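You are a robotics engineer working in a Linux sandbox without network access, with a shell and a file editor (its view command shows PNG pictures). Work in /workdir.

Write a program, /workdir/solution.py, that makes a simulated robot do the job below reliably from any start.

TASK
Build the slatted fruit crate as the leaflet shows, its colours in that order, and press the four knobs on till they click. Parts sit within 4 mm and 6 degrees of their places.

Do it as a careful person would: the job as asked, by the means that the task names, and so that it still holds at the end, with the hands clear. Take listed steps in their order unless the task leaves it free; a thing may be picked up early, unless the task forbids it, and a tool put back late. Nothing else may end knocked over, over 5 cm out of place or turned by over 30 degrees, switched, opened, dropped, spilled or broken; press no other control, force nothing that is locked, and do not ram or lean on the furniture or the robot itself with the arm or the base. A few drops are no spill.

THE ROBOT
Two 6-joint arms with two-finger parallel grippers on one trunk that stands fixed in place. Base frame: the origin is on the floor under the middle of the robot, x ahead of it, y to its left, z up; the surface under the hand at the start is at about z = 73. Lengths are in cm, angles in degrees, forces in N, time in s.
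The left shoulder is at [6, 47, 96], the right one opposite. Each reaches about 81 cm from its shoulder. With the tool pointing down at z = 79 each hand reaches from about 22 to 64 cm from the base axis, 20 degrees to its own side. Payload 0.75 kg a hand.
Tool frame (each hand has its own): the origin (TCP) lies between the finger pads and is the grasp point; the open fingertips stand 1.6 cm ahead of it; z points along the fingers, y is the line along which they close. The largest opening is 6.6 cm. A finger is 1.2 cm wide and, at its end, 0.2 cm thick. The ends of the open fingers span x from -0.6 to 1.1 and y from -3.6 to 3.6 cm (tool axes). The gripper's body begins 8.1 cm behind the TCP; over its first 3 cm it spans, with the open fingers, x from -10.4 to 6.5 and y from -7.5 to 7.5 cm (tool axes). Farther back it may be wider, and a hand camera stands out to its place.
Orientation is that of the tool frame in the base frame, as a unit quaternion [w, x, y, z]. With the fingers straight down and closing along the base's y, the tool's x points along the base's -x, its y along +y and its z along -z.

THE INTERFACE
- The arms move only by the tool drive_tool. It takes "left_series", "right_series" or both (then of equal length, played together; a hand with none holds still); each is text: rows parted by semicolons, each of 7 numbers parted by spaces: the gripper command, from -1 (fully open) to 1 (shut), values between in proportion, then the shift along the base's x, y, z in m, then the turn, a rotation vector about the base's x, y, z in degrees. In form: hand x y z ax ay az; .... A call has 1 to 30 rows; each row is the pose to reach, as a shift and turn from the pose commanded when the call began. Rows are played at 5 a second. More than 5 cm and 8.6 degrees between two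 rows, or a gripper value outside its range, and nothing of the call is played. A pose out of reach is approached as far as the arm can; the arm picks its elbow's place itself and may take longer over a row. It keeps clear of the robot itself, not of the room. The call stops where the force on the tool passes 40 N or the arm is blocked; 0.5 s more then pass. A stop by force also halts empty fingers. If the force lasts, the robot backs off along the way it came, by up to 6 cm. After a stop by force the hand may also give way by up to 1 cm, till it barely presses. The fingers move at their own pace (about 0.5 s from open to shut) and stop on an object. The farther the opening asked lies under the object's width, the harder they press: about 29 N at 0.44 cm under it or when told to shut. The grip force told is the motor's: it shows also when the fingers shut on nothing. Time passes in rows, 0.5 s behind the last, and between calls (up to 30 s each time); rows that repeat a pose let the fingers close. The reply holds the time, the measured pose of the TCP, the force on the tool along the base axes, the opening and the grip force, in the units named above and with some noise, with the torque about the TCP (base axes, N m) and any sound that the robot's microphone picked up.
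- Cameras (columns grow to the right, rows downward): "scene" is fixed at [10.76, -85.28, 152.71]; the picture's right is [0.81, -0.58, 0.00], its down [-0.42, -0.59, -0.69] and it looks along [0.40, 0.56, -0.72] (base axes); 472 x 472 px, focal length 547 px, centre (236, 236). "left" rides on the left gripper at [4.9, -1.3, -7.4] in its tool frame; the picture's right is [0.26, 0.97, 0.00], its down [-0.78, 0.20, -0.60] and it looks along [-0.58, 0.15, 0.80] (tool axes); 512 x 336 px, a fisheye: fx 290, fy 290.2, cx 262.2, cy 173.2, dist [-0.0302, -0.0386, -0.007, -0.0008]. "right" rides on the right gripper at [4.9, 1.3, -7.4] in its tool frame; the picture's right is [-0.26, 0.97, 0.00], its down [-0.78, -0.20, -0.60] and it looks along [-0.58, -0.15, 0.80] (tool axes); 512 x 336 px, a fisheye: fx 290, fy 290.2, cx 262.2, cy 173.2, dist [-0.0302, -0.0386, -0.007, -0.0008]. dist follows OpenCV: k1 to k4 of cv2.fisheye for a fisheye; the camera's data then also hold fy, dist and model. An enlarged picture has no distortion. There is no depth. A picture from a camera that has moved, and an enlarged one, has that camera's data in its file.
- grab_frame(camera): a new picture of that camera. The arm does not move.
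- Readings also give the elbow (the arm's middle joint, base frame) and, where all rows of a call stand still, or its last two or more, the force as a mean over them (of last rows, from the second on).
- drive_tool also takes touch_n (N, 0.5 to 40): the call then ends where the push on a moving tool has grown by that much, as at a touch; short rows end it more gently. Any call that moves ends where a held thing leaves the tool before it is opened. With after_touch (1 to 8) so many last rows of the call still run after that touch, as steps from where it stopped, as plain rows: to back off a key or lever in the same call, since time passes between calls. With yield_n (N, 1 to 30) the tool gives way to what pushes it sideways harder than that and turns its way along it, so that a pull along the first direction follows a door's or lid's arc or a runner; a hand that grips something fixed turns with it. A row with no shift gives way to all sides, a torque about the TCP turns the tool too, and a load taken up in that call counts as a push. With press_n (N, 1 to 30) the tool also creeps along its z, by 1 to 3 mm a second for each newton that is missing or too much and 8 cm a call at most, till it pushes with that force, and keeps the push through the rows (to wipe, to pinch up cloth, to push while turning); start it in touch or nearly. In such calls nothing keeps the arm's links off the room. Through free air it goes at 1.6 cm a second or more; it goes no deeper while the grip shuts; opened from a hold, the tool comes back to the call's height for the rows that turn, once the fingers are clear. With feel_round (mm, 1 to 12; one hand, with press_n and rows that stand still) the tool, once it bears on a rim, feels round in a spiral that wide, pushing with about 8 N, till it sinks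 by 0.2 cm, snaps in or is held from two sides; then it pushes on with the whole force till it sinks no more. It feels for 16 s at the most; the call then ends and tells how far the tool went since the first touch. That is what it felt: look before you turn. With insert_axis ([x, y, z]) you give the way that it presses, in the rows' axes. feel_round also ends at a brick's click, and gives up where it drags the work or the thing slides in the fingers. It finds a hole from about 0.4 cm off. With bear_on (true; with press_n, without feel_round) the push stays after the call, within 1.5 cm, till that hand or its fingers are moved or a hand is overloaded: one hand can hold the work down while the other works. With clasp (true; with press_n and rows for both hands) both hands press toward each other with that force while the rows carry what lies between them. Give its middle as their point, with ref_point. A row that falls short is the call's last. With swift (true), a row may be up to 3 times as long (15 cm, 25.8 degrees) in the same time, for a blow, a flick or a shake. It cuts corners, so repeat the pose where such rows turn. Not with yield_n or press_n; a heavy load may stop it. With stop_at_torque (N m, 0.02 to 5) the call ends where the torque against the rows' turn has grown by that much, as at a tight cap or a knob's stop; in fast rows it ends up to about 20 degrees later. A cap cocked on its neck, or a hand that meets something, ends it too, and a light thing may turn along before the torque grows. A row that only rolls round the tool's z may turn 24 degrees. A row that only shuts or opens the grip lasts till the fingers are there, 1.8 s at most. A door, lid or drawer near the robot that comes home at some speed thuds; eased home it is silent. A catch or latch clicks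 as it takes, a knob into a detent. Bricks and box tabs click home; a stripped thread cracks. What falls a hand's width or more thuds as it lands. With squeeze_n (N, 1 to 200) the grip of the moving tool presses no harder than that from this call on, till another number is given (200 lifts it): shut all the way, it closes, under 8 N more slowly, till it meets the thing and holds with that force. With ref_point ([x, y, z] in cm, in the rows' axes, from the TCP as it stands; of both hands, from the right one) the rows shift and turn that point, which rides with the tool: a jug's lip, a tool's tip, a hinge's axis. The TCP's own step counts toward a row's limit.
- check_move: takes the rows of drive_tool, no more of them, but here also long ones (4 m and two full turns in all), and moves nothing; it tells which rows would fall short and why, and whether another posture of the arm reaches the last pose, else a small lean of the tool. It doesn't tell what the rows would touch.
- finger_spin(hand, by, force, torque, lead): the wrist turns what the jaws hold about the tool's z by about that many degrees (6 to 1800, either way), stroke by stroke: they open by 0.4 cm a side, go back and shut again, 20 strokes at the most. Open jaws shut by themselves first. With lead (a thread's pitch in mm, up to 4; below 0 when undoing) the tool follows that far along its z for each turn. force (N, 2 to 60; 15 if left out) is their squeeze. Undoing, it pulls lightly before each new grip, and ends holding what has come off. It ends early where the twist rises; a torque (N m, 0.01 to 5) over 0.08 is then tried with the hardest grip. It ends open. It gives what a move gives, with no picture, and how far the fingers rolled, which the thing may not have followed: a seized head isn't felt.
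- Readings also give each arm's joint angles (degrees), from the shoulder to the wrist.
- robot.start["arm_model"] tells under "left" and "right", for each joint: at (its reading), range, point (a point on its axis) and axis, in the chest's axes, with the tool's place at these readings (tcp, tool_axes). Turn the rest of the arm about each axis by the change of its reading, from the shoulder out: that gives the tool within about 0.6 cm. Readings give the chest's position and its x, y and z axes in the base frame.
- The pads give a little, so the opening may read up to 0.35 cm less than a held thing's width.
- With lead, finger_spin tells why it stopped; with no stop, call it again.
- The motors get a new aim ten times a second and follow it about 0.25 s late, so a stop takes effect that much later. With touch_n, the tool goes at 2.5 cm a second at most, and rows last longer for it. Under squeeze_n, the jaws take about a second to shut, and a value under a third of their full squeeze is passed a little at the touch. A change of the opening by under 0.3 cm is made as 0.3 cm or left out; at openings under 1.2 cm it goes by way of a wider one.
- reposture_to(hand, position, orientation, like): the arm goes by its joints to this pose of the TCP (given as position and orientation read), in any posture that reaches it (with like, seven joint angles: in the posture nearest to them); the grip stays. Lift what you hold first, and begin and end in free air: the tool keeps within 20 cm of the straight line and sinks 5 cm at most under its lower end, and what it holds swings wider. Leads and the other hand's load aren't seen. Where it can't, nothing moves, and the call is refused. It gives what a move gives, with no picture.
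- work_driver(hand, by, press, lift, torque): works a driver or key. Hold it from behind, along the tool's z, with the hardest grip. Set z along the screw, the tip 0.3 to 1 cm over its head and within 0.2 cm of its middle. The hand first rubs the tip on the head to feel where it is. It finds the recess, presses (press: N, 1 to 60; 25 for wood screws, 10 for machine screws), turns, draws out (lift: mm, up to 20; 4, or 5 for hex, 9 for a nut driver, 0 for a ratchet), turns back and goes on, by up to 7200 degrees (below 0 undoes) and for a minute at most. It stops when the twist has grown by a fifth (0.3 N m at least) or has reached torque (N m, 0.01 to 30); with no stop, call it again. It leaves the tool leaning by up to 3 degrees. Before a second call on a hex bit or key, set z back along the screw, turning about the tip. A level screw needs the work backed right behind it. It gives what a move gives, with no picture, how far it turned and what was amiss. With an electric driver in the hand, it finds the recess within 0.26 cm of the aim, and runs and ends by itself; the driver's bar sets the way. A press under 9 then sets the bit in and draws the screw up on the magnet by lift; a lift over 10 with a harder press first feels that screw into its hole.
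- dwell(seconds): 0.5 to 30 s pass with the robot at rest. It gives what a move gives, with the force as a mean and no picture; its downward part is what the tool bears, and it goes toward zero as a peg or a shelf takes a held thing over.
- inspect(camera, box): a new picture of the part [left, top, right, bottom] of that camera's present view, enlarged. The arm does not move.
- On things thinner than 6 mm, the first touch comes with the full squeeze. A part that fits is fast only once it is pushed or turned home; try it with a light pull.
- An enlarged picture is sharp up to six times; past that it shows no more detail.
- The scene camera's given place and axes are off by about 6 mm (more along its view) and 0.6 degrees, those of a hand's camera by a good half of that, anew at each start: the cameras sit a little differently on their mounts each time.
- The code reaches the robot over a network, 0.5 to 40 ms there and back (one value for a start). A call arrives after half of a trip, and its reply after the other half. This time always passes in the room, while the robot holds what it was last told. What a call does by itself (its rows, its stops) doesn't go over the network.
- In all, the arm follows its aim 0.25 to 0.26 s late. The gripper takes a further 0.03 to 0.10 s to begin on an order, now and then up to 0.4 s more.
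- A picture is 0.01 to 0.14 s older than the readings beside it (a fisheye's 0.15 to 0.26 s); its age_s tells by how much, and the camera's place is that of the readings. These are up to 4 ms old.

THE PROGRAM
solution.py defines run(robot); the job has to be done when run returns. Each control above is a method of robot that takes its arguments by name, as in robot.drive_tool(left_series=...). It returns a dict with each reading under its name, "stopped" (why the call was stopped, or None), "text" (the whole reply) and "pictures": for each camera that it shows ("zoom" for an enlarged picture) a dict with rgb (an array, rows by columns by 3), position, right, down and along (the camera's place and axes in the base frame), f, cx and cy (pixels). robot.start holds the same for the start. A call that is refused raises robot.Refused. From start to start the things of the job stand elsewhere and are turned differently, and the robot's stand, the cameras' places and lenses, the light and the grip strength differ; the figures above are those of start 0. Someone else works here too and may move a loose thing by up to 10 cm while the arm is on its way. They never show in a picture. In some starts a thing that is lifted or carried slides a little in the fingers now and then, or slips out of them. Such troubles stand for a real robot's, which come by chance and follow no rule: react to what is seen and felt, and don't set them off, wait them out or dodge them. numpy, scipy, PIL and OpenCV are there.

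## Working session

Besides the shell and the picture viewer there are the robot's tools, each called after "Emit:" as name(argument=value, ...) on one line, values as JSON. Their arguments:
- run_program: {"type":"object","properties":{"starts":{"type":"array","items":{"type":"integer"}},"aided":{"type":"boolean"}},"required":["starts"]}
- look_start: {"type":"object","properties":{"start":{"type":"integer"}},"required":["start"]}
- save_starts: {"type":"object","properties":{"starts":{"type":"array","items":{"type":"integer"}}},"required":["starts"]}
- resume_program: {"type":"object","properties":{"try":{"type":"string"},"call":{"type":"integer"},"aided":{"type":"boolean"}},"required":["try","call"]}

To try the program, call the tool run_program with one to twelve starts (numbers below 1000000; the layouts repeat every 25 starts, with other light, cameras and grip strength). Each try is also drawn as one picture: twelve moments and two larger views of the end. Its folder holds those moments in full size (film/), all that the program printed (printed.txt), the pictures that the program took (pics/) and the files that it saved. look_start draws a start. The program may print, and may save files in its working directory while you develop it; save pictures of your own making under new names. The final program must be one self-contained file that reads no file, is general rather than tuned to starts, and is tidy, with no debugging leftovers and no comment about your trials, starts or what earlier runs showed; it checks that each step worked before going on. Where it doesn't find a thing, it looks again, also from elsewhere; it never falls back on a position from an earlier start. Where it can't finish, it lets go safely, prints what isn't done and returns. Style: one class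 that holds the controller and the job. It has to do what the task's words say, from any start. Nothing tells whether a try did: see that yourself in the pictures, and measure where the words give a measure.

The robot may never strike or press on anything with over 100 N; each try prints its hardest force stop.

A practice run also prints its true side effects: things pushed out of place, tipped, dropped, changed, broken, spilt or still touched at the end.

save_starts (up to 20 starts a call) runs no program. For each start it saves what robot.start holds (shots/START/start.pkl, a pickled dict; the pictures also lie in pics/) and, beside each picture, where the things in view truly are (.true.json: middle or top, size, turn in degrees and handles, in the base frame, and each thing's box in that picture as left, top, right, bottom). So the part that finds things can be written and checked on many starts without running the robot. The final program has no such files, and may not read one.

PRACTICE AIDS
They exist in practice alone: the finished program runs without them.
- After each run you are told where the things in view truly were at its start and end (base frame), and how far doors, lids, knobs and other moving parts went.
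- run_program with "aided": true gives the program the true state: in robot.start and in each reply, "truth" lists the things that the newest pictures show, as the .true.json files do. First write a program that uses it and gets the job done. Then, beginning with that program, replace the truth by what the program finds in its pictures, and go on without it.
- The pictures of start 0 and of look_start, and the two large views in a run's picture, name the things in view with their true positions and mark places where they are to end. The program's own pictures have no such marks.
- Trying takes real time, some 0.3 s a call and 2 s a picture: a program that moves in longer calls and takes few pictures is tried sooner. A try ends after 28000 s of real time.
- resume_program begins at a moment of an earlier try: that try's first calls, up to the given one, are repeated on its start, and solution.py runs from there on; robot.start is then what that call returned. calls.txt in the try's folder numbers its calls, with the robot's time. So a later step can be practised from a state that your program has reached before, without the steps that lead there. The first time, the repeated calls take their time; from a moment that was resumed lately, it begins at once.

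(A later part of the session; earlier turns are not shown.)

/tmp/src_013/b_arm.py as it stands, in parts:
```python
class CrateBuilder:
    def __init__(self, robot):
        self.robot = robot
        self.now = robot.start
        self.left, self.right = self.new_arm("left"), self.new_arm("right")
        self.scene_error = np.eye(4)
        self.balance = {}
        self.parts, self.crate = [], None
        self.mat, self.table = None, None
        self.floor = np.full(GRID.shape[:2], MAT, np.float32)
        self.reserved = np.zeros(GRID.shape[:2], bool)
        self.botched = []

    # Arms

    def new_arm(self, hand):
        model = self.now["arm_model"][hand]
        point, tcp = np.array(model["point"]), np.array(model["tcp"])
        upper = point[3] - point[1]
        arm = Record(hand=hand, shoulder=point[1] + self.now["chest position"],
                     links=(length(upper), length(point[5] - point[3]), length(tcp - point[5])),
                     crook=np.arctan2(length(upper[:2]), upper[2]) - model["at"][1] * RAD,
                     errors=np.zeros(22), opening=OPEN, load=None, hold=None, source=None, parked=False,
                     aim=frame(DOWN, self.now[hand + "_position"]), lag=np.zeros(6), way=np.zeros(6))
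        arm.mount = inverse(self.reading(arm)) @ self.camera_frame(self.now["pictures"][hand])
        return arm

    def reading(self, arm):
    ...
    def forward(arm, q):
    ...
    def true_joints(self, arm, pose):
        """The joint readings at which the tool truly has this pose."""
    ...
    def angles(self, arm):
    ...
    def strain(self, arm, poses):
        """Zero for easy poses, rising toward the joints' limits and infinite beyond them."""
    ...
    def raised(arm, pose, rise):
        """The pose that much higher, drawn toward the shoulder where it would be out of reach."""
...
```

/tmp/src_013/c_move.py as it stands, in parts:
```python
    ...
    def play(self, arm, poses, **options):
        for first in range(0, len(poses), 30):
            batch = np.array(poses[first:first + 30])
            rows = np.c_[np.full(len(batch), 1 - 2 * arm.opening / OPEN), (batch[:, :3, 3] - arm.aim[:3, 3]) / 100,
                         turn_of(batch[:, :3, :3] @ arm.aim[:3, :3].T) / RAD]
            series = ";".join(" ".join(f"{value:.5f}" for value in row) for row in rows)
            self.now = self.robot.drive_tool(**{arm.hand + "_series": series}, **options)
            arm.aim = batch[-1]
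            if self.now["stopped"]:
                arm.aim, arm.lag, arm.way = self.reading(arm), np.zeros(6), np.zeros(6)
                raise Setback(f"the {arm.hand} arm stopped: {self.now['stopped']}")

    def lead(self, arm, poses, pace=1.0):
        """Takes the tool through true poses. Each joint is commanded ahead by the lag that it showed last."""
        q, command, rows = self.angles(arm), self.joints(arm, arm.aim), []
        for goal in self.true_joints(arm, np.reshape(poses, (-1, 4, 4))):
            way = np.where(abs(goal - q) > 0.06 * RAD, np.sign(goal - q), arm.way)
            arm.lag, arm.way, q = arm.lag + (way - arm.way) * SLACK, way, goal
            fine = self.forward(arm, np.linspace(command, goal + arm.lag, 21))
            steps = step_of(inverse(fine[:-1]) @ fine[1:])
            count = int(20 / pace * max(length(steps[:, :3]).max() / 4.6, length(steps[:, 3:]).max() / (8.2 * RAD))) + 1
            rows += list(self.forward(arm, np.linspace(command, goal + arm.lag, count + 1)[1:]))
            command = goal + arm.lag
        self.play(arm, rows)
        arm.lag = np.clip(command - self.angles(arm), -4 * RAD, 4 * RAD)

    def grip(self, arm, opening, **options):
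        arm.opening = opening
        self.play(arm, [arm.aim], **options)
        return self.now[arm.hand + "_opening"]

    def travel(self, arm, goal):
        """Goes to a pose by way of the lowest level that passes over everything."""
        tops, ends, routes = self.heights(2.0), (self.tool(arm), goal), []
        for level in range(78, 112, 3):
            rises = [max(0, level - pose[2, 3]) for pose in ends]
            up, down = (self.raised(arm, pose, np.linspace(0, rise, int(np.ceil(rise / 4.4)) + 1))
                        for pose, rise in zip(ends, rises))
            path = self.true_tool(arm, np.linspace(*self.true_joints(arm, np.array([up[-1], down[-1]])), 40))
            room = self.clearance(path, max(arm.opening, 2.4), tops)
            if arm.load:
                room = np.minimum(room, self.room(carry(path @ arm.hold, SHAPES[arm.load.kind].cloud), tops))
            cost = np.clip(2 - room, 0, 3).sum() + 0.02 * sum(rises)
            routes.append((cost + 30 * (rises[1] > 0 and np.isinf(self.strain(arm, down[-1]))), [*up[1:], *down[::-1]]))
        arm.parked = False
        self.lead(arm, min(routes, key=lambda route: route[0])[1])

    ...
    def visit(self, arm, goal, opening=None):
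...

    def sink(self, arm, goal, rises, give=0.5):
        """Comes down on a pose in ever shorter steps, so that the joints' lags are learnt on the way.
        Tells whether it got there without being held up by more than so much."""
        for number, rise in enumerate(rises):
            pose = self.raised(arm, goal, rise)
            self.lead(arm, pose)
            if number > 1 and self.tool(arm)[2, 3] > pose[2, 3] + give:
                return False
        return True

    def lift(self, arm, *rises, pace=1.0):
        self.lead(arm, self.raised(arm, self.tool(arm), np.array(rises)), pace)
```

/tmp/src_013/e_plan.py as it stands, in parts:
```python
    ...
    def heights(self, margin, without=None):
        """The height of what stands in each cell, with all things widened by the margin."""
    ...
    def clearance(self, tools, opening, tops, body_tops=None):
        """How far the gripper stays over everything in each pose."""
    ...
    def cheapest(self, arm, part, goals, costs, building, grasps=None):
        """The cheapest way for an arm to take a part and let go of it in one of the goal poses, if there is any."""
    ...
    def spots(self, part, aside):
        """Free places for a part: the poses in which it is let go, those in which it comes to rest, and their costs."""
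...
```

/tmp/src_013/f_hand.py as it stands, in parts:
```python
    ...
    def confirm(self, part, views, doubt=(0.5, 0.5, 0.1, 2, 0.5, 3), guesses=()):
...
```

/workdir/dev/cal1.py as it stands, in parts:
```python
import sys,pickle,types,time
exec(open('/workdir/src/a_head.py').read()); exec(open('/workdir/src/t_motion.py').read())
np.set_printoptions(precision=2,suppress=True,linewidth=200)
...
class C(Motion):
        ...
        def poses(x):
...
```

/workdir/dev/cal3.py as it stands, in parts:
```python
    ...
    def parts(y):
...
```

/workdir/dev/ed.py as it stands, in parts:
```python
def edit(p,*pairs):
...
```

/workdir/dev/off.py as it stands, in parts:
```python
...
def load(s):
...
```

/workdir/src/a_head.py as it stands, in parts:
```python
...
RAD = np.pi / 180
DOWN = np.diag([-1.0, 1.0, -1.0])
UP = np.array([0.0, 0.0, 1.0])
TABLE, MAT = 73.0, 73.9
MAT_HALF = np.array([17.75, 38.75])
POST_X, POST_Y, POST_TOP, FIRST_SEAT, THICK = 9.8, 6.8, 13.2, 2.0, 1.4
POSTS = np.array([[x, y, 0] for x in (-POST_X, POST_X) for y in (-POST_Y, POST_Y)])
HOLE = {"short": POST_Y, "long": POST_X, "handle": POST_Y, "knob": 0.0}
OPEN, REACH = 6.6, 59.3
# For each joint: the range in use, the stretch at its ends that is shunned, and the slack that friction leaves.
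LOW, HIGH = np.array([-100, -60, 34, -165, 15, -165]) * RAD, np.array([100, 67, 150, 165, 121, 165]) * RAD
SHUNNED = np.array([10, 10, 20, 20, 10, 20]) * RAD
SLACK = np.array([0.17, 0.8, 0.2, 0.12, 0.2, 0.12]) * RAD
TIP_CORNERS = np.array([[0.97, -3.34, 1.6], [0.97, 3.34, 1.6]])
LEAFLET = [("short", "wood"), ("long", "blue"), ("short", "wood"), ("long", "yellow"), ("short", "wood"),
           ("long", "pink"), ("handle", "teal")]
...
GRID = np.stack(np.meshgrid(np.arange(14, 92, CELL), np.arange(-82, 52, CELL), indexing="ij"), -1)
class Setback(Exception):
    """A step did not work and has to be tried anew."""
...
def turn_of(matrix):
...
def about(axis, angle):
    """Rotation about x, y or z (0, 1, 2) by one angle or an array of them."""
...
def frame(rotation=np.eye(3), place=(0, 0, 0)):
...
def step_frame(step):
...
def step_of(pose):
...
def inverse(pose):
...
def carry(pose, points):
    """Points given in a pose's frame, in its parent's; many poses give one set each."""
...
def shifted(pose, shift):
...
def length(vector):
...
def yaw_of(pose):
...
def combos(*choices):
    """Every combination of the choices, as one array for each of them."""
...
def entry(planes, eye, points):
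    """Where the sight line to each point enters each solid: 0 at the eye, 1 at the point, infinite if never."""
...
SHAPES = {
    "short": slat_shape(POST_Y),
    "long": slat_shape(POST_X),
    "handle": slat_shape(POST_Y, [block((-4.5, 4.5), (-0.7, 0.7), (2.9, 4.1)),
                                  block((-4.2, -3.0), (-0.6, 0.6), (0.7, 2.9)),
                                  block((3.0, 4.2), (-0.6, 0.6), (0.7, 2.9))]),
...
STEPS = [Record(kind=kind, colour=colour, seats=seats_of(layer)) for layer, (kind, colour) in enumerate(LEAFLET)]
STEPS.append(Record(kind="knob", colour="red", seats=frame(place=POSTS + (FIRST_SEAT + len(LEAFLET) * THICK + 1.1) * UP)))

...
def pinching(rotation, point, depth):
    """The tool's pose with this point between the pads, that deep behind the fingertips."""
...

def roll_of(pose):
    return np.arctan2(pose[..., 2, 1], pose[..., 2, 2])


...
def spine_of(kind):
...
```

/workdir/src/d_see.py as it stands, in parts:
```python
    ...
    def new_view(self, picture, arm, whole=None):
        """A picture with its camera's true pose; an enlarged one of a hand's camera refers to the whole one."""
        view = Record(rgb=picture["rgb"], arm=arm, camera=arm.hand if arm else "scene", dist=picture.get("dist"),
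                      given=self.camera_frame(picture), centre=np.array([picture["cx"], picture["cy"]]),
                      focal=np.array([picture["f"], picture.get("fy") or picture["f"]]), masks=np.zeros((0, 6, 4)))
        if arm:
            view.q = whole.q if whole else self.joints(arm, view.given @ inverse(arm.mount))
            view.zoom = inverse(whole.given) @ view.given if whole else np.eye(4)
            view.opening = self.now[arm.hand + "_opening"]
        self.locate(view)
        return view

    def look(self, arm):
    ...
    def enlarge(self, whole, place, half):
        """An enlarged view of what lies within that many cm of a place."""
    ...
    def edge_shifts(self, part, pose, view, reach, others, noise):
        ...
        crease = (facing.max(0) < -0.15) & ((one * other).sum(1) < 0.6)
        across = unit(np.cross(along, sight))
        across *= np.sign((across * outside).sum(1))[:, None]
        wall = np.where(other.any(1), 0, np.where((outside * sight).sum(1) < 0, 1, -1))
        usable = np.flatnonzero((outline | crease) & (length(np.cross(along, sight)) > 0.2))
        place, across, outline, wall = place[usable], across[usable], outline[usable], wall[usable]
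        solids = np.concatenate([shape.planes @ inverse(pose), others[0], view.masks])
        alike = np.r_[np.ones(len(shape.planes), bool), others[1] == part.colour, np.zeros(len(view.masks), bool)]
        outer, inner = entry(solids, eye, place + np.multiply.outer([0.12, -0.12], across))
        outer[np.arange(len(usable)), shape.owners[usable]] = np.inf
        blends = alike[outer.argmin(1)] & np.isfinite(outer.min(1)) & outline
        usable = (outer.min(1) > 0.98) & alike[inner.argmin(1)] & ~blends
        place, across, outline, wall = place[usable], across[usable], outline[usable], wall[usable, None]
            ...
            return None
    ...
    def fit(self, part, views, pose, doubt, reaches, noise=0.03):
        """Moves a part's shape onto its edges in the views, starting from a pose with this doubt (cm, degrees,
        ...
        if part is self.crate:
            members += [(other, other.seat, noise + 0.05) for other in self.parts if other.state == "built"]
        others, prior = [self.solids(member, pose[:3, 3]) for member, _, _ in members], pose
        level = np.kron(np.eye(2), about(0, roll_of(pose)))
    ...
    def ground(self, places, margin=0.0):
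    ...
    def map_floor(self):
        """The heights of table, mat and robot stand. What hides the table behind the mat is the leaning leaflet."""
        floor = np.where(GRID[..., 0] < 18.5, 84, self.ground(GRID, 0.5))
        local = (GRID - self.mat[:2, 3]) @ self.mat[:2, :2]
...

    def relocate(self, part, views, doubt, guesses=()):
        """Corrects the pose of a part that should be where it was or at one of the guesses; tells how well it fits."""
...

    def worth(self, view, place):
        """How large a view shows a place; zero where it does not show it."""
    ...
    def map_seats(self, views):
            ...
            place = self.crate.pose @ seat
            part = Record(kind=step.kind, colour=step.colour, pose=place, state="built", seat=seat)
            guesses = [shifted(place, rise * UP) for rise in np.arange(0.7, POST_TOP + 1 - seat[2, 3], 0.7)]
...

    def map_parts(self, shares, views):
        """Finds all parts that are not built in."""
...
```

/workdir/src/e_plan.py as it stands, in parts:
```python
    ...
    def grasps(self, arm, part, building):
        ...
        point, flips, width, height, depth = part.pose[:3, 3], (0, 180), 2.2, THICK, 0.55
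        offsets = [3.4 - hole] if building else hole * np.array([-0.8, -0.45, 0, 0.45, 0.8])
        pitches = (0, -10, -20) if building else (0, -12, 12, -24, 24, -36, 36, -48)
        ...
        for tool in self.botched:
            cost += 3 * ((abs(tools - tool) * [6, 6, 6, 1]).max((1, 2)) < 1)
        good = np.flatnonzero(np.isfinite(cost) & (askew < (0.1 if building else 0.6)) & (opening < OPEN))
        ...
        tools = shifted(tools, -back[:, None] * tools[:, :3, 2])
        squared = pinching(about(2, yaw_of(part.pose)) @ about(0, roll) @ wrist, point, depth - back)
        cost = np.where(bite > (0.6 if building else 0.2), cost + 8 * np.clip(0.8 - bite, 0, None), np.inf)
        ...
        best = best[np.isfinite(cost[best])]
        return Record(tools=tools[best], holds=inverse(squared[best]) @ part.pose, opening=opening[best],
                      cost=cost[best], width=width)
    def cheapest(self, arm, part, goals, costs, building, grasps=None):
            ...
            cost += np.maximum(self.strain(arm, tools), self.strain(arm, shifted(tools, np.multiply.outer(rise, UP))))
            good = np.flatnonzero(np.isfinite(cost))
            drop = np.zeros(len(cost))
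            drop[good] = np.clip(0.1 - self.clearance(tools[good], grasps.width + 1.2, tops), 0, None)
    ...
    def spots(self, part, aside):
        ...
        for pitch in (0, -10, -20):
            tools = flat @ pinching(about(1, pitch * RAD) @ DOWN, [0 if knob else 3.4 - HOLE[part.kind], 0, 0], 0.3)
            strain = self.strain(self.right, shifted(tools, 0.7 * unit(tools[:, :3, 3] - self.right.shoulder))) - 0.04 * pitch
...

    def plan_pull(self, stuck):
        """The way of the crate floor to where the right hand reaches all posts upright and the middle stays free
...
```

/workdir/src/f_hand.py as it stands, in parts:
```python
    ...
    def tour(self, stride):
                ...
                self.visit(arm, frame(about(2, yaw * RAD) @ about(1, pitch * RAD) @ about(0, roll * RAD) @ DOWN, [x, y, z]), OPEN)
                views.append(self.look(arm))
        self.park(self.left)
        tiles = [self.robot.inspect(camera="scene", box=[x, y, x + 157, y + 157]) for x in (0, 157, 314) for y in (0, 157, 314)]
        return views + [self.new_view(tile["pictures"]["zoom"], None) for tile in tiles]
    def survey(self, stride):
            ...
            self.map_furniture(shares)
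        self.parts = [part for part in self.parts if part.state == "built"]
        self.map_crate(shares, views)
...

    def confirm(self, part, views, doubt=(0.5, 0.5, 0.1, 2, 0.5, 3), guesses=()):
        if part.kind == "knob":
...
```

View /tmp/m.png

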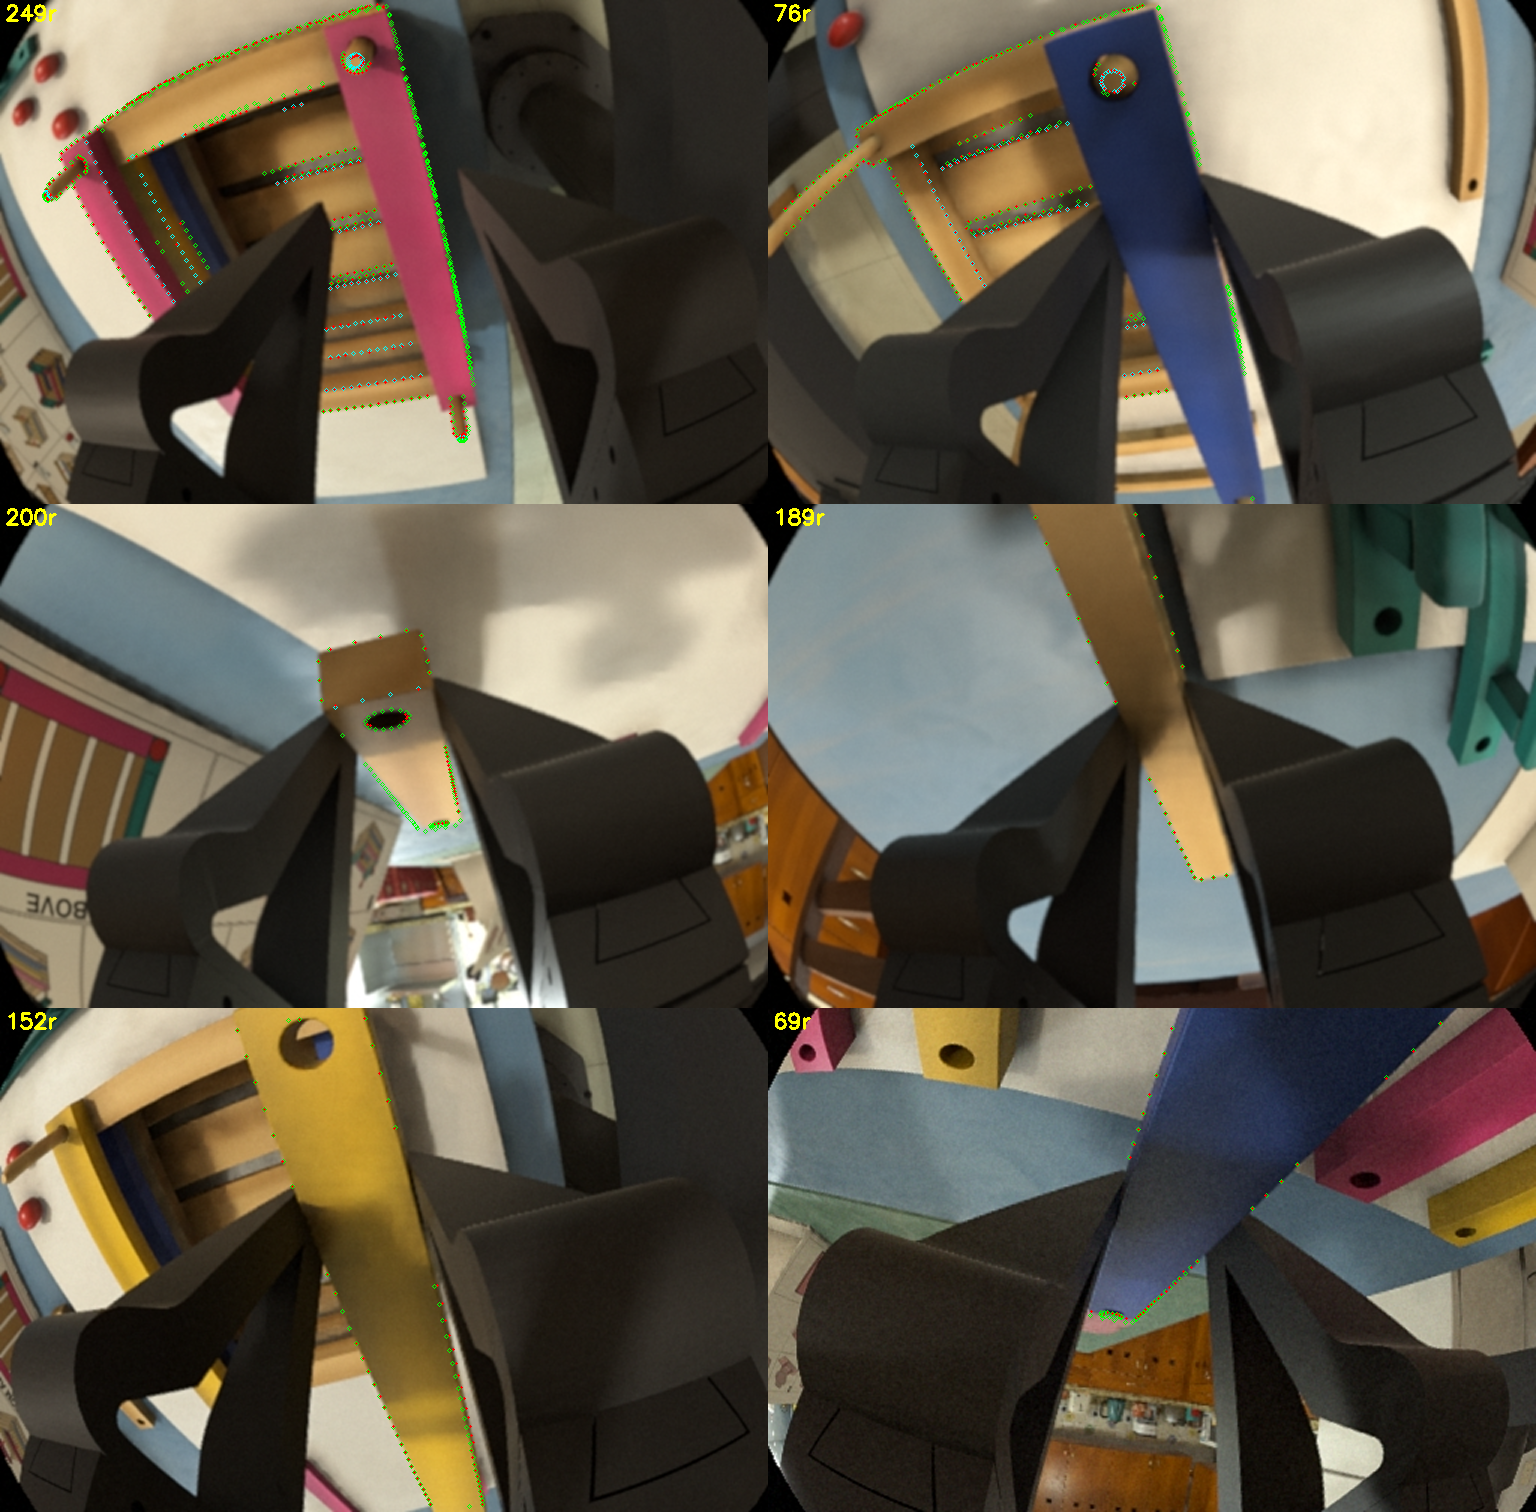

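```bash
cd /workdir; cat > /tmp/e.py <<'E'
exec(open('/workdir/dev/ed.py').read())
edit('src/d_see.py',
('''        outer, inner = entry(solids, eye, place + np.multiply.outer([0.12, -0.12], across))
''','''        beside = across * np.maximum(0.12, 3 * length(place - eye) / view.focal[0])[:, None]
        outer, inner = entry(solids, eye, np.array([place + 0.12 * across, place - beside]))
'''),
('np.isfinite(outer.min(1)) & outline\n','np.isfinite(outer.min(1)) & outline & (wall < 1)\n'),
('for other in self.parts if other.state == "built"]\n        others, prior','for other in self.parts if other.state == "built"]\n        others, prior'),
(('    def relocate(self','    def worth('),
'''    def relocate(self, part, views, doubt, guesses=(), least=0.35):
        """Corrects the pose of a part that should be where it was or at one of the guesses; tells whether it is there."""
        best, place = 0.0, part.pose[:3, 3]
        views = sorted(views, key=lambda view: -self.worth(view, place))[:10]
        for guess in (part.pose, *guesses):
            pose, quality, count = self.fit(part, views, guess, doubt, (0.9, 0.6, 0.35, 0.2, 0.15))
            if count >= 6 and quality > max(least, best + 0.08):
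                part.pose, best = pose, quality
            if best > 0.72:
                break
        for other in self.parts if part is self.crate else []:
            if other.state in ON_POSTS:
                other.pose = part.pose @ other.seat
        return best > 0

'''),
('self.ground(GRID, 0.5))','self.ground(GRID, 0.9))'),
(('            part = Record(kind=step.kind, colour=step.colour, pose=place','    def map_parts('),
'''            part = Record(kind=step.kind, colour=step.colour, pose=place, state="threaded", seat=seat)
            if self.relocate(part, views, (0.08, 0.08, 0.5, 2, 3, 0.5), self.perches(part), 0.6):
                miss = self.miss(part.pose, part.kind, seat)
                if miss[:, 2].min() > -0.5 and length(miss[:, :2]).max() < 0.4:
                    self.parts.append(part)

    def perches(self, part):
        """The poses of a part at all heights of its posts."""
        rises = np.arange(0, POST_TOP + 1 - part.seat[2, 3], 0.7)
        return shifted(self.crate.pose @ part.seat, np.outer(rises, UP))

'''))
edit('src/a_head.py',
('[17.75, 38.75]','[17.75, 39.0]'),
('13.2, 2.0, 1.4','13.2, 2.05, 1.4'),
('OPEN, REACH = 6.6, 59.3\n','OPEN, REACH = 6.6, 59.3\n# How far from its hole a slat is held while it is threaded: there the hand\'s camera sees hole and post.\nCHOKE = 2.9\nON_POSTS = ("threaded", "built")\n'),
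('POSTS + (FIRST_SEAT + len(LEAFLET) * THICK + 1.1) * UP','POSTS + POST_TOP * UP'),
('def roll_of(pose):','''def squared(hold, nominal):
    """A hold with only those changes from the nominal one that flat pads allow: a slide and a turn between them."""
    change = step_of(hold @ inverse(nominal))
    return step_frame(change * [1, 0, 1, 0, 1, 0]) @ nominal


def roll_of(pose):'''))
edit('src/b_arm.py',
('        self.botched = []\n','        self.botched = []\n        self.clicked = False\n'),
(('                     errors=np.zeros(22)','        arm.mount'),
'''                     errors=np.zeros(22), opening=OPEN, load=None, hold=None, nominal=None, source=None, parked=False,
                     aim=frame(DOWN, self.now[hand + "_position"]), way=np.zeros(6), drag=5.5)
'''))
edit('src/e_plan.py',
('offsets = [3.4 - hole]','offsets = [CHOKE - hole]'),
('[0 if knob else 3.4 - HOLE[part.kind], 0, 0]','[0 if knob else CHOKE - HOLE[part.kind], 0, 0]'),
('cost += 3 * ((abs(tools - tool) * [6, 6, 6, 1]).max((1, 2)) < 1)','cost[(abs(tools - tool) * [6, 6, 6, 1]).max((1, 2)) < 1] += np.inf if building else 3'),
('        squared = pinching(','        closed = pinching('),
('inverse(squared[best])','inverse(closed[best])'),
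('''            good = np.flatnonzero(np.isfinite(cost))
            drop =''','''            cost += 0.1 * building * np.clip(carry(inverse(tools), self.crate.pose[:3, 3])[:, 0] + 4, 0, None)
            good = np.flatnonzero(np.isfinite(cost))
            drop ='''),
('    def plan_pull(self','''    def plan_press(self, part, point):
        """The right tool's easiest pose with the tips of its shut fingers on a point of a part."""
        yaw, pitch = combos(range(0, 360, 15), range(-30, 31, 10))
        tools = pinching(about(2, yaw * RAD) @ about(1, pitch * RAD) @ DOWN, point, 0)
        room = self.clearance(shifted(tools, 0.5 * UP), 0.0, self.heights(0.4, part))
        swing = length(turn_of(tools[:, :3, :3] @ self.tool(self.right)[:3, :3].T))
        cost = self.strain(self.right, tools) + 0.06 * abs(pitch) + 0.3 * swing + 3 * np.clip(0.8 - room, 0, None)
        if np.isinf(cost.min()):
            raise Setback("the crate is out of reach")
        return tools[cost.argmin()]

    def plan_pull(self'''))
edit('src/c_move.py',
(('            arm.aim = batch[-1]\n','    def grip('),
'''            arm.aim = batch[-1]
            self.clicked |= any(sound in str(self.now.get("heard")) for sound in ("snap", "click"))
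            if self.now["stopped"]:
                arm.aim, arm.way = self.reading(arm), np.zeros(6)
                raise Setback(f"the {arm.hand} arm {self.now['stopped']}")

    def reached(self, arm):
        """The pose that the command would have if the tool trailed it by the joints' slack alone."""
        return self.forward(arm, self.angles(arm) + arm.way * SLACK)

    def lead(self, arm, poses, pace=1.0):
        """Takes the tool through true poses. The rows count from where it has got to, so what it trails is made up."""
        q, rows, arm.aim = self.angles(arm), [], self.reached(arm)
        command = q + arm.way * SLACK
        for goal in self.true_joints(arm, np.reshape(poses, (-1, 4, 4))):
            arm.way, q = np.where(abs(goal - q) > 0.06 * RAD, np.sign(goal - q), arm.way), goal
            start, command = command, goal + arm.way * SLACK
            fine = self.forward(arm, np.linspace(start, command, 21))
            steps = step_of(inverse(fine[:-1]) @ fine[1:])
            count = int(20 / pace * max(length(steps[:, :3]).max() / 4.6, length(steps[:, 3:]).max() / (8.2 * RAD))) + 1
            rows += list(self.forward(arm, np.linspace(start, command, count + 1)[1:]))
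        self.play(arm, rows)

'''),
('SHAPES[arm.load.kind].cloud), tops))','SHAPES[arm.load.kind].cloud), tops) - 1.5)'),
(('    def sink(self','    def lift('),
'''    def sink(self, arm, goal, rises, force=4.0):
        """Comes down on a pose by way of these heights over it, till it presses with that force or something clicks,
        and then eases off. Tells how high over the pose it has ended."""
        wound, height, clicked = np.zeros(3), np.inf, self.clicked
        for rise in rises:
            self.lead(arm, self.raised(arm, goal, max(rise, height - 0.3) if wound.any() else rise))
            push, height = self.now[arm.hand + "_ft_force"][2] - arm.drag, self.tool(arm)[2, 3] - goal[2, 3]
            wound = (wound + (arm.aim - self.reached(arm))[:3, 3]) * (push > 1.5)
            if push > force or self.clicked != clicked:
                break
        if wound.any():
            self.play(arm, shifted(arm.aim, np.outer((1 / 3, 2 / 3, 1), -wound)))
        return height

'''))
edit('src/f_hand.py',
('''                views.append(self.look(arm))
        self.park''','''                views.append(self.look(arm))
                arm.drag = np.clip(self.now[arm.hand + "_ft_force"][2], arm.drag, 12)
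        self.park'''),
('self.parts = [part for part in self.parts if part.state == "built"]','self.parts = [part for part in self.parts if part.state in ON_POSTS]'),
(('    def confirm(self',None),
'''    def confirm(self, part, view, doubt, guesses=(), least=0.35):
        if part.kind == "knob":
            view, least = self.enlarge(view, part.pose[:3, 3], 2.5), 0.55
        if not self.relocate(part, [view], doubt, guesses, least):
            raise Setback(f"the {part.colour} {part.kind} part is not where it should be")

    def check_hold(self, arm, view, least):
        """Measures how the held part sits in the fingers, in which it may have slid or drooped."""
        part, pads, hold = arm.load, frame(place=[0.42, 0, 1]), squared(arm.hold, arm.nominal)
        part.pose = view.tool @ hold
        if part.kind == "knob":
            self.confirm(part, view, (0.4, 0.4, 0.3, 0.3, 0.3, 0.3))
        else:
            droops, slides = combos((0, -6, 6, -13, 13), (0, -1, 1))[:, 1:]
            guesses = view.tool @ pads @ frame(about(1, droops * RAD)) @ inverse(pads) @ hold
            self.confirm(part, view, (0.5, 0.12, 0.4, 1.5, 3, 0.7), guesses @ frame(place=np.outer(slides, [1, 0, 0])), least)
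        arm.hold = inverse(view.tool) @ part.pose

    # Handling

    def pick(self, plan):
        arm, part = plan.arm, plan.part
        grasp = inverse(part.pose) @ plan.tool
        self.visit(arm, self.raised(arm, plan.tool, 5.5), plan.opening)
        self.confirm(part, self.look(arm), (0.5, 0.5, 0.25, 1.5, 0.4, 3), least=0.45)
        arm.source = part.pose @ grasp
        height = self.sink(arm, arm.source, (3.2, 1.8, 0.9, 0.4, 0.1, 0))
        if height > 0.9 or abs(self.grip(arm, 0) - plan.width) > 0.6:
            self.botched.append(arm.source)
            raise Setback(f"the fingers missed the {part.colour} {part.kind} part")
        arm.load, part.state = part, "held"
        arm.hold = arm.nominal = inverse(shifted(arm.source, height * UP)) @ arm.source @ plan.hold
        self.lift(arm, 1.5, 4, pace=0.5)
        self.check_hold(arm, self.look(arm), 0.3)

    def release(self, arm, state):
        arm.load.state, arm.load = state, None
        self.grip(arm, max(self.now[arm.hand + "_opening"] + 1.4, 2.6))

    def put(self, arm, tool):
        self.visit(arm, self.raised(arm, tool, 3.5))
        self.sink(arm, tool, (1.8, 0.9, 0.4, 0.1))
        self.release(arm, "loose")

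    def move(self, plan):
        """Takes a part and lays it on the best free place that the hold allows."""
        arm, part = plan.arm, plan.part
        goals, rests, costs = self.spots(part, plan.aside)
        self.pick(plan)
        grasp = Record(tools=[None], holds=arm.hold[None], opening=[None], cost=np.zeros(1), width=plan.width)
        plan = self.cheapest(arm, part, goals, costs, False, grasp)
        if plan is None:
            raise Setback(f"the {part.colour} {part.kind} part cannot be laid down as it is held")
        tool = plan.goal @ inverse(arm.hold)
        self.put(arm, shifted(tool, max(0.1, 0.2 - self.clearance(tool, plan.width + 1.2, self.heights(0))) * UP))
        part.pose = rests[plan.number]
        if abs(roll_of(plan.goal) - roll_of(part.pose)) > 0.1:
            tool = self.tool(arm)
            self.lead(arm, shifted(tool, tool[:3, 2] * [-4, -4, 0] + 0.3 * UP), 0.4)
        self.lift(arm, 2.5, 5.5)
        self.confirm(part, self.look(arm), (0.7, 0.7, 0.1, 2, 0.5, 4), least=0.45)

    def pull(self, pull):
        """Slides the crate floor along a path, holding one of its beams lightly."""
        arm = self.right
        self.visit(arm, self.raised(arm, self.crate.pose @ pull.grip, 6), 4.2)
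        self.confirm(self.crate, self.look(arm), (0.5, 0.5, 0.2, 0.2, 0.2, 3))
        if self.sink(arm, self.crate.pose @ pull.grip, (3.2, 1.8, 0.9, 0.4, 0.1, 0)) > 0.6:
            raise Setback("the fingers did not get round the crate floor's beam")
        if abs(self.grip(arm, 0, squeeze_n=9) - 2.4) > 0.7:
            raise Setback("the fingers missed the crate floor")
        for end in pull.path[1:]:
            self.lead(arm, end @ pull.grip, 0.4)
        self.crate.pose = pull.path[-1]
        self.grip(arm, 4.2, squeeze_n=200)
        self.lift(arm, 3, 6, 9, 12)
        self.confirm(self.crate, self.look(arm), (1, 1, 0.05, 0.2, 0.2, 5))

    # Building

    def sight(self, arm):
        """Measures the held part, if any, and the crate in one picture."""
        view = self.look(arm)
        if arm.load:
            self.check_hold(arm, view, 0.5)
        self.confirm(self.crate, view, (0.3, 0.3, 0.1, 0.25, 0.25, 1.5))
        return view

    def miss(self, pose, kind, seat):
        """Where the holes of a part in this pose are, measured from their seat, in the base's axes."""
        holes = spine_of(kind)[::10]
        return carry(pose, holes) - carry(self.crate.pose @ seat, holes)

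    def aim_at(self, arm, seat, rise):
        return shifted(self.crate.pose @ seat, rise * UP) @ inverse(arm.hold)

    def engage(self, arm, seat, tips):
        """Sets the held part on its posts, not so deep that it could jam; tells whether they have come through."""
        part, depth = arm.load, max(1.0, 0.15 * HOLE[arm.load.kind])
        self.lead(arm, self.aim_at(arm, seat, tips + 3.3))
        self.sight(arm)
        goal = self.aim_at(arm, seat, tips)
        for rise in (2.2, 1.4, 0.9, 0.6, 0.45, 0.35, 0.3, 0.25):
            self.sink(arm, goal, [rise])
            if rise < 0.7 and length(self.miss(self.tool(arm) @ arm.hold, part.kind, seat)[:, :2]).max() < 0.09:
                break
        self.sink(arm, goal, np.linspace(0.1, -depth, 4), 6)
        self.sight(arm)
        miss = self.miss(part.pose, part.kind, seat)
        return miss[:, 2].max() < tips - depth / 2 and length(miss[:, :2]).max() < 0.5

    def thread(self, arm, seat):
        """Brings the held part down its posts and lets go; tells whether it went all the way freely."""
        part = arm.load
        tips = POST_TOP - SHAPES[part.kind].corners[:, 2].min() - seat[2, 3]
        self.clicked = False
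        self.visit(arm, self.aim_at(arm, seat, tips + 5))
        for _ in range(3):
            if self.engage(arm, seat, tips):
                break
            self.lead(arm, [self.aim_at(arm, seat, tips + rise) for rise in (0.3, 1.5, 4.5)], 0.5)
        else:
            raise Setback(f"the {part.colour} {part.kind} part does not go onto the posts")
        part.state, part.seat, place = "threaded", seat, self.crate.pose @ seat
        height = self.miss(part.pose, part.kind, seat)[:, 2].mean()
        goal = shifted(frame(about(2, yaw_of(part.pose) - yaw_of(place)) @ place[:3, :3], part.pose[:3, 3]), -height * UP)
        goal = goal @ inverse(arm.hold)
        lowest = max(0.15, 0.2 - self.clearance(goal, 3.6, self.heights(0.6, part)))
        if part.kind != "knob":
            height = self.sink(arm, goal, np.linspace(height, lowest, int(abs(height - lowest) / 1.1) + 2)[1:], 6)
        self.release(arm, "threaded")
        self.lift(arm, *np.linspace(0, max(6, tips + 3 - height), 5)[1:])
        return height < lowest + 0.6

    def check_seat(self, part, view):
        """Measures how high each end of a threaded part is over its seat."""
        part.pose = self.crate.pose @ part.seat
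        play = 0.3 if part.kind == "knob" else 0.06
        part.state = "loose"
        self.confirm(part, view, (play, play, 0.5, 1, 3, 0.3), self.perches(part)[1:])
        miss = self.miss(part.pose, part.kind, part.seat)
        if length(miss[:, :2]).max() > 0.8:
            raise Setback(f"the {part.colour} {part.kind} part is off its posts")
        part.state = "threaded"
        return miss[:, 2]

    def press(self, part, end, force):
        """Presses on one end of a threaded part with shut fingers; tells how high over its seat that end stays."""
        arm, top = self.right, [end * max(0, HOLE[part.kind] - CHOKE), 0, SHAPES[part.kind].corners[:, 2].max()]
        seated = self.crate.pose @ part.seat
        stance, clear = inverse(seated) @ self.plan_press(part, carry(seated, top)), POST_TOP + 5.5 - part.seat[2, 3]
        self.visit(arm, self.raised(arm, seated @ stance, clear), 3.6)
        if part.kind == "knob":
            self.check_seat(part, self.look(arm))
            seated = shifted(seated, (part.pose - seated)[:3, 3] * [1, 1, 0])
        else:
            self.sight(arm)
            seated = self.crate.pose @ part.seat
        self.grip(arm, 0)
        rises = np.r_[np.arange(clear - 2, 1.3, -1.1), 1.1, 0.7, 0.4, 0.1, -0.2, 14 * [-0.5]]
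        height = self.sink(arm, seated @ stance, rises, force)
        self.lift(arm, *np.linspace(0, clear - height, 5)[1:])
        self.grip(arm, 3.6)
        return height

    def settle(self, part, free):
        """Makes sure that a threaded part is home: a knob is pressed till it clicks, a slat where it has stuck."""
        if part.kind == "knob":
            for force in (22, 27, 29):
                if not self.clicked:
                    self.press(part, 0, force)
            self.check_seat(part, self.look(self.right))
            part.silent = not self.clicked
        elif not free or self.check_seat(part, self.sight(self.right)).max() > 0.6:
            first = 1 if free and part.pose[2, 0] > 0 or not free and part.far > 0 else -1
            for force in (10, 14, 18):
                if max(self.press(part, end, force) for end in (first, -first)) < 0.6:
                    break
            else:
                raise Setback(f"the {part.colour} {part.kind} part does not go down")
            self.check_seat(part, self.sight(self.right))
        part.state, part.pose = "built", self.crate.pose @ part.seat

    def recover(self):
        """Gets both hands empty and clear of the work; what they hold goes back to where it came from."""
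        self.reserved[:] = False
        self.clicked = False
        for arm in (self.right, self.left):
            if arm.parked:
                continue
            if arm.load and arm.load.state == "held" and self.grip(arm, 0) > 0.6:
                self.botched.append(arm.source)
                self.lift(arm, 1.5, 4, pace=0.5)
                self.put(arm, shifted(arm.source, 0.3 * UP))
            elif arm.load:
                self.release(arm, arm.load.state)
            self.grip(arm, min(OPEN, max(3.6, arm.opening)), squeeze_n=200)
            self.lift(arm, 2, 5)
'''))
E
python /tmp/e.py; OMP_NUM_THREADS=1 timeout 550 python dev/bench.py 013_start2 013_start3 013_start8 013_start9 2>&1 | head -30; grep -h "stopped" runs/01[23]*/log.txt | grep SETBACK | cut -c1-140 | sort | uniq | head -5
```

```text
crate-loose 120 q [0.61 0.69 0.76] old [0.42 0.52 0.64] negx [0.09 0.2  0.3 ] negy [0.27 0.4  0.52]
    worst 9#443:0.07 2#170:0.07 3#105:0.21 2#27:0.51 3#16:0.57 9#442:0.59 8#120:0.61 2#92:0.61 2#169:0.62 | neg 8#57 8#111 2#63 2#114
knob-held 27 q [0.8  0.82 0.86] old [0.44 0.52 0.66] negx [0.1  0.11 0.12] negy [0.05 0.26 0.31]
    worst 2#4:0.79 9#441:0.80 8#35:0.81 8#31:0.81 2#7:0.81 8#41:0.82 3#4:0.82 8#38:0.83 9#454:0.84 | neg 9#441 9#429 9#417 2#4
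knob-loose 42 q [0.81 0.83 0.87] old [0.71 0.77 0.84] negx [0.05 0.06 0.09] negy [0.04 0.06 0.07]
    worst 9#453:0.75 9#415:0.81 8#26:0.81 3#5:0.81 8#36:0.82 8#30:0.82 8#20:0.83 9#33:0.83 9#32:0.83 | neg 8#30 8#27 9#453 3#6
knob-loose-seat 4 q [0.29 0.58 0.88] old [0.17 0.46 0.73] negx  negy 
    worst 9#444:0.19 9#432:0.84 9#420:0.91 9#458:0.91 | neg 9#420 9#432 9#444 9#458
slat-held 126 q [0.6  0.8  0.88] old [0.58 0.74 0.9 ] negx [0.34 0.51 0.72] negy [0.1  0.25 0.37]
    worst 3#149:0.30 2#152:0.37 9#200:0.39 8#69:0.47 8#128:0.49 3#42:0.58 8#118:0.59 8#64:0.64 3#140:0.66 | neg 9#189 8#99 8#87 8#102
slat-loose 92 q [0.57 0.78 0.89] old [0.43 0.75 0.93] negx [0.34 0.45 0.51] negy [0.07 0.11 0.14]
    worst 2#70:0.02 3#106:0.13 3#164:0.21 3#148:0.39 9#190:0.45 9#188:0.68 9#224:0.71 2#66:0.71 9#301:0.73 | neg 8#84 9#165 2#171 8#9
slat-loose-seat 29 q [0.65 0.76 0.79] old [0.81 0.91 0.96] negx  negy 
    worst 9#223:0.52 8#126:0.64 9#198:0.67 3#18:0.70 9#96:0.75 9#336:0.75 8#59:0.76 3#147:0.76 8#67:0.77 | neg 2#21 2#29 2#65 2#78
[1036] SETBACK the right arm stopped: stopped in row 1 (right hand): the force on the tool passed its limit at 41 N (the readings are from a
[1126] SETBACK the right arm stopped: stopped in row 1 (right hand): the force on the tool passed its limit at 40 N (the readings are from a
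[1272] SETBACK the right arm stopped: stopped in row 1 (right hand): the force on the tool passed its limit at 40 N (the readings are from a
[1328] SETBACK the right arm stopped: stopped in row 1 (right hand): the force on the tool passed its limit at 40 N (the readings are from a
[1492] SETBACK the left arm stopped: stopped in row 4 (left hand): the held thing left the tool; the commanded pose is now the measured one 
```

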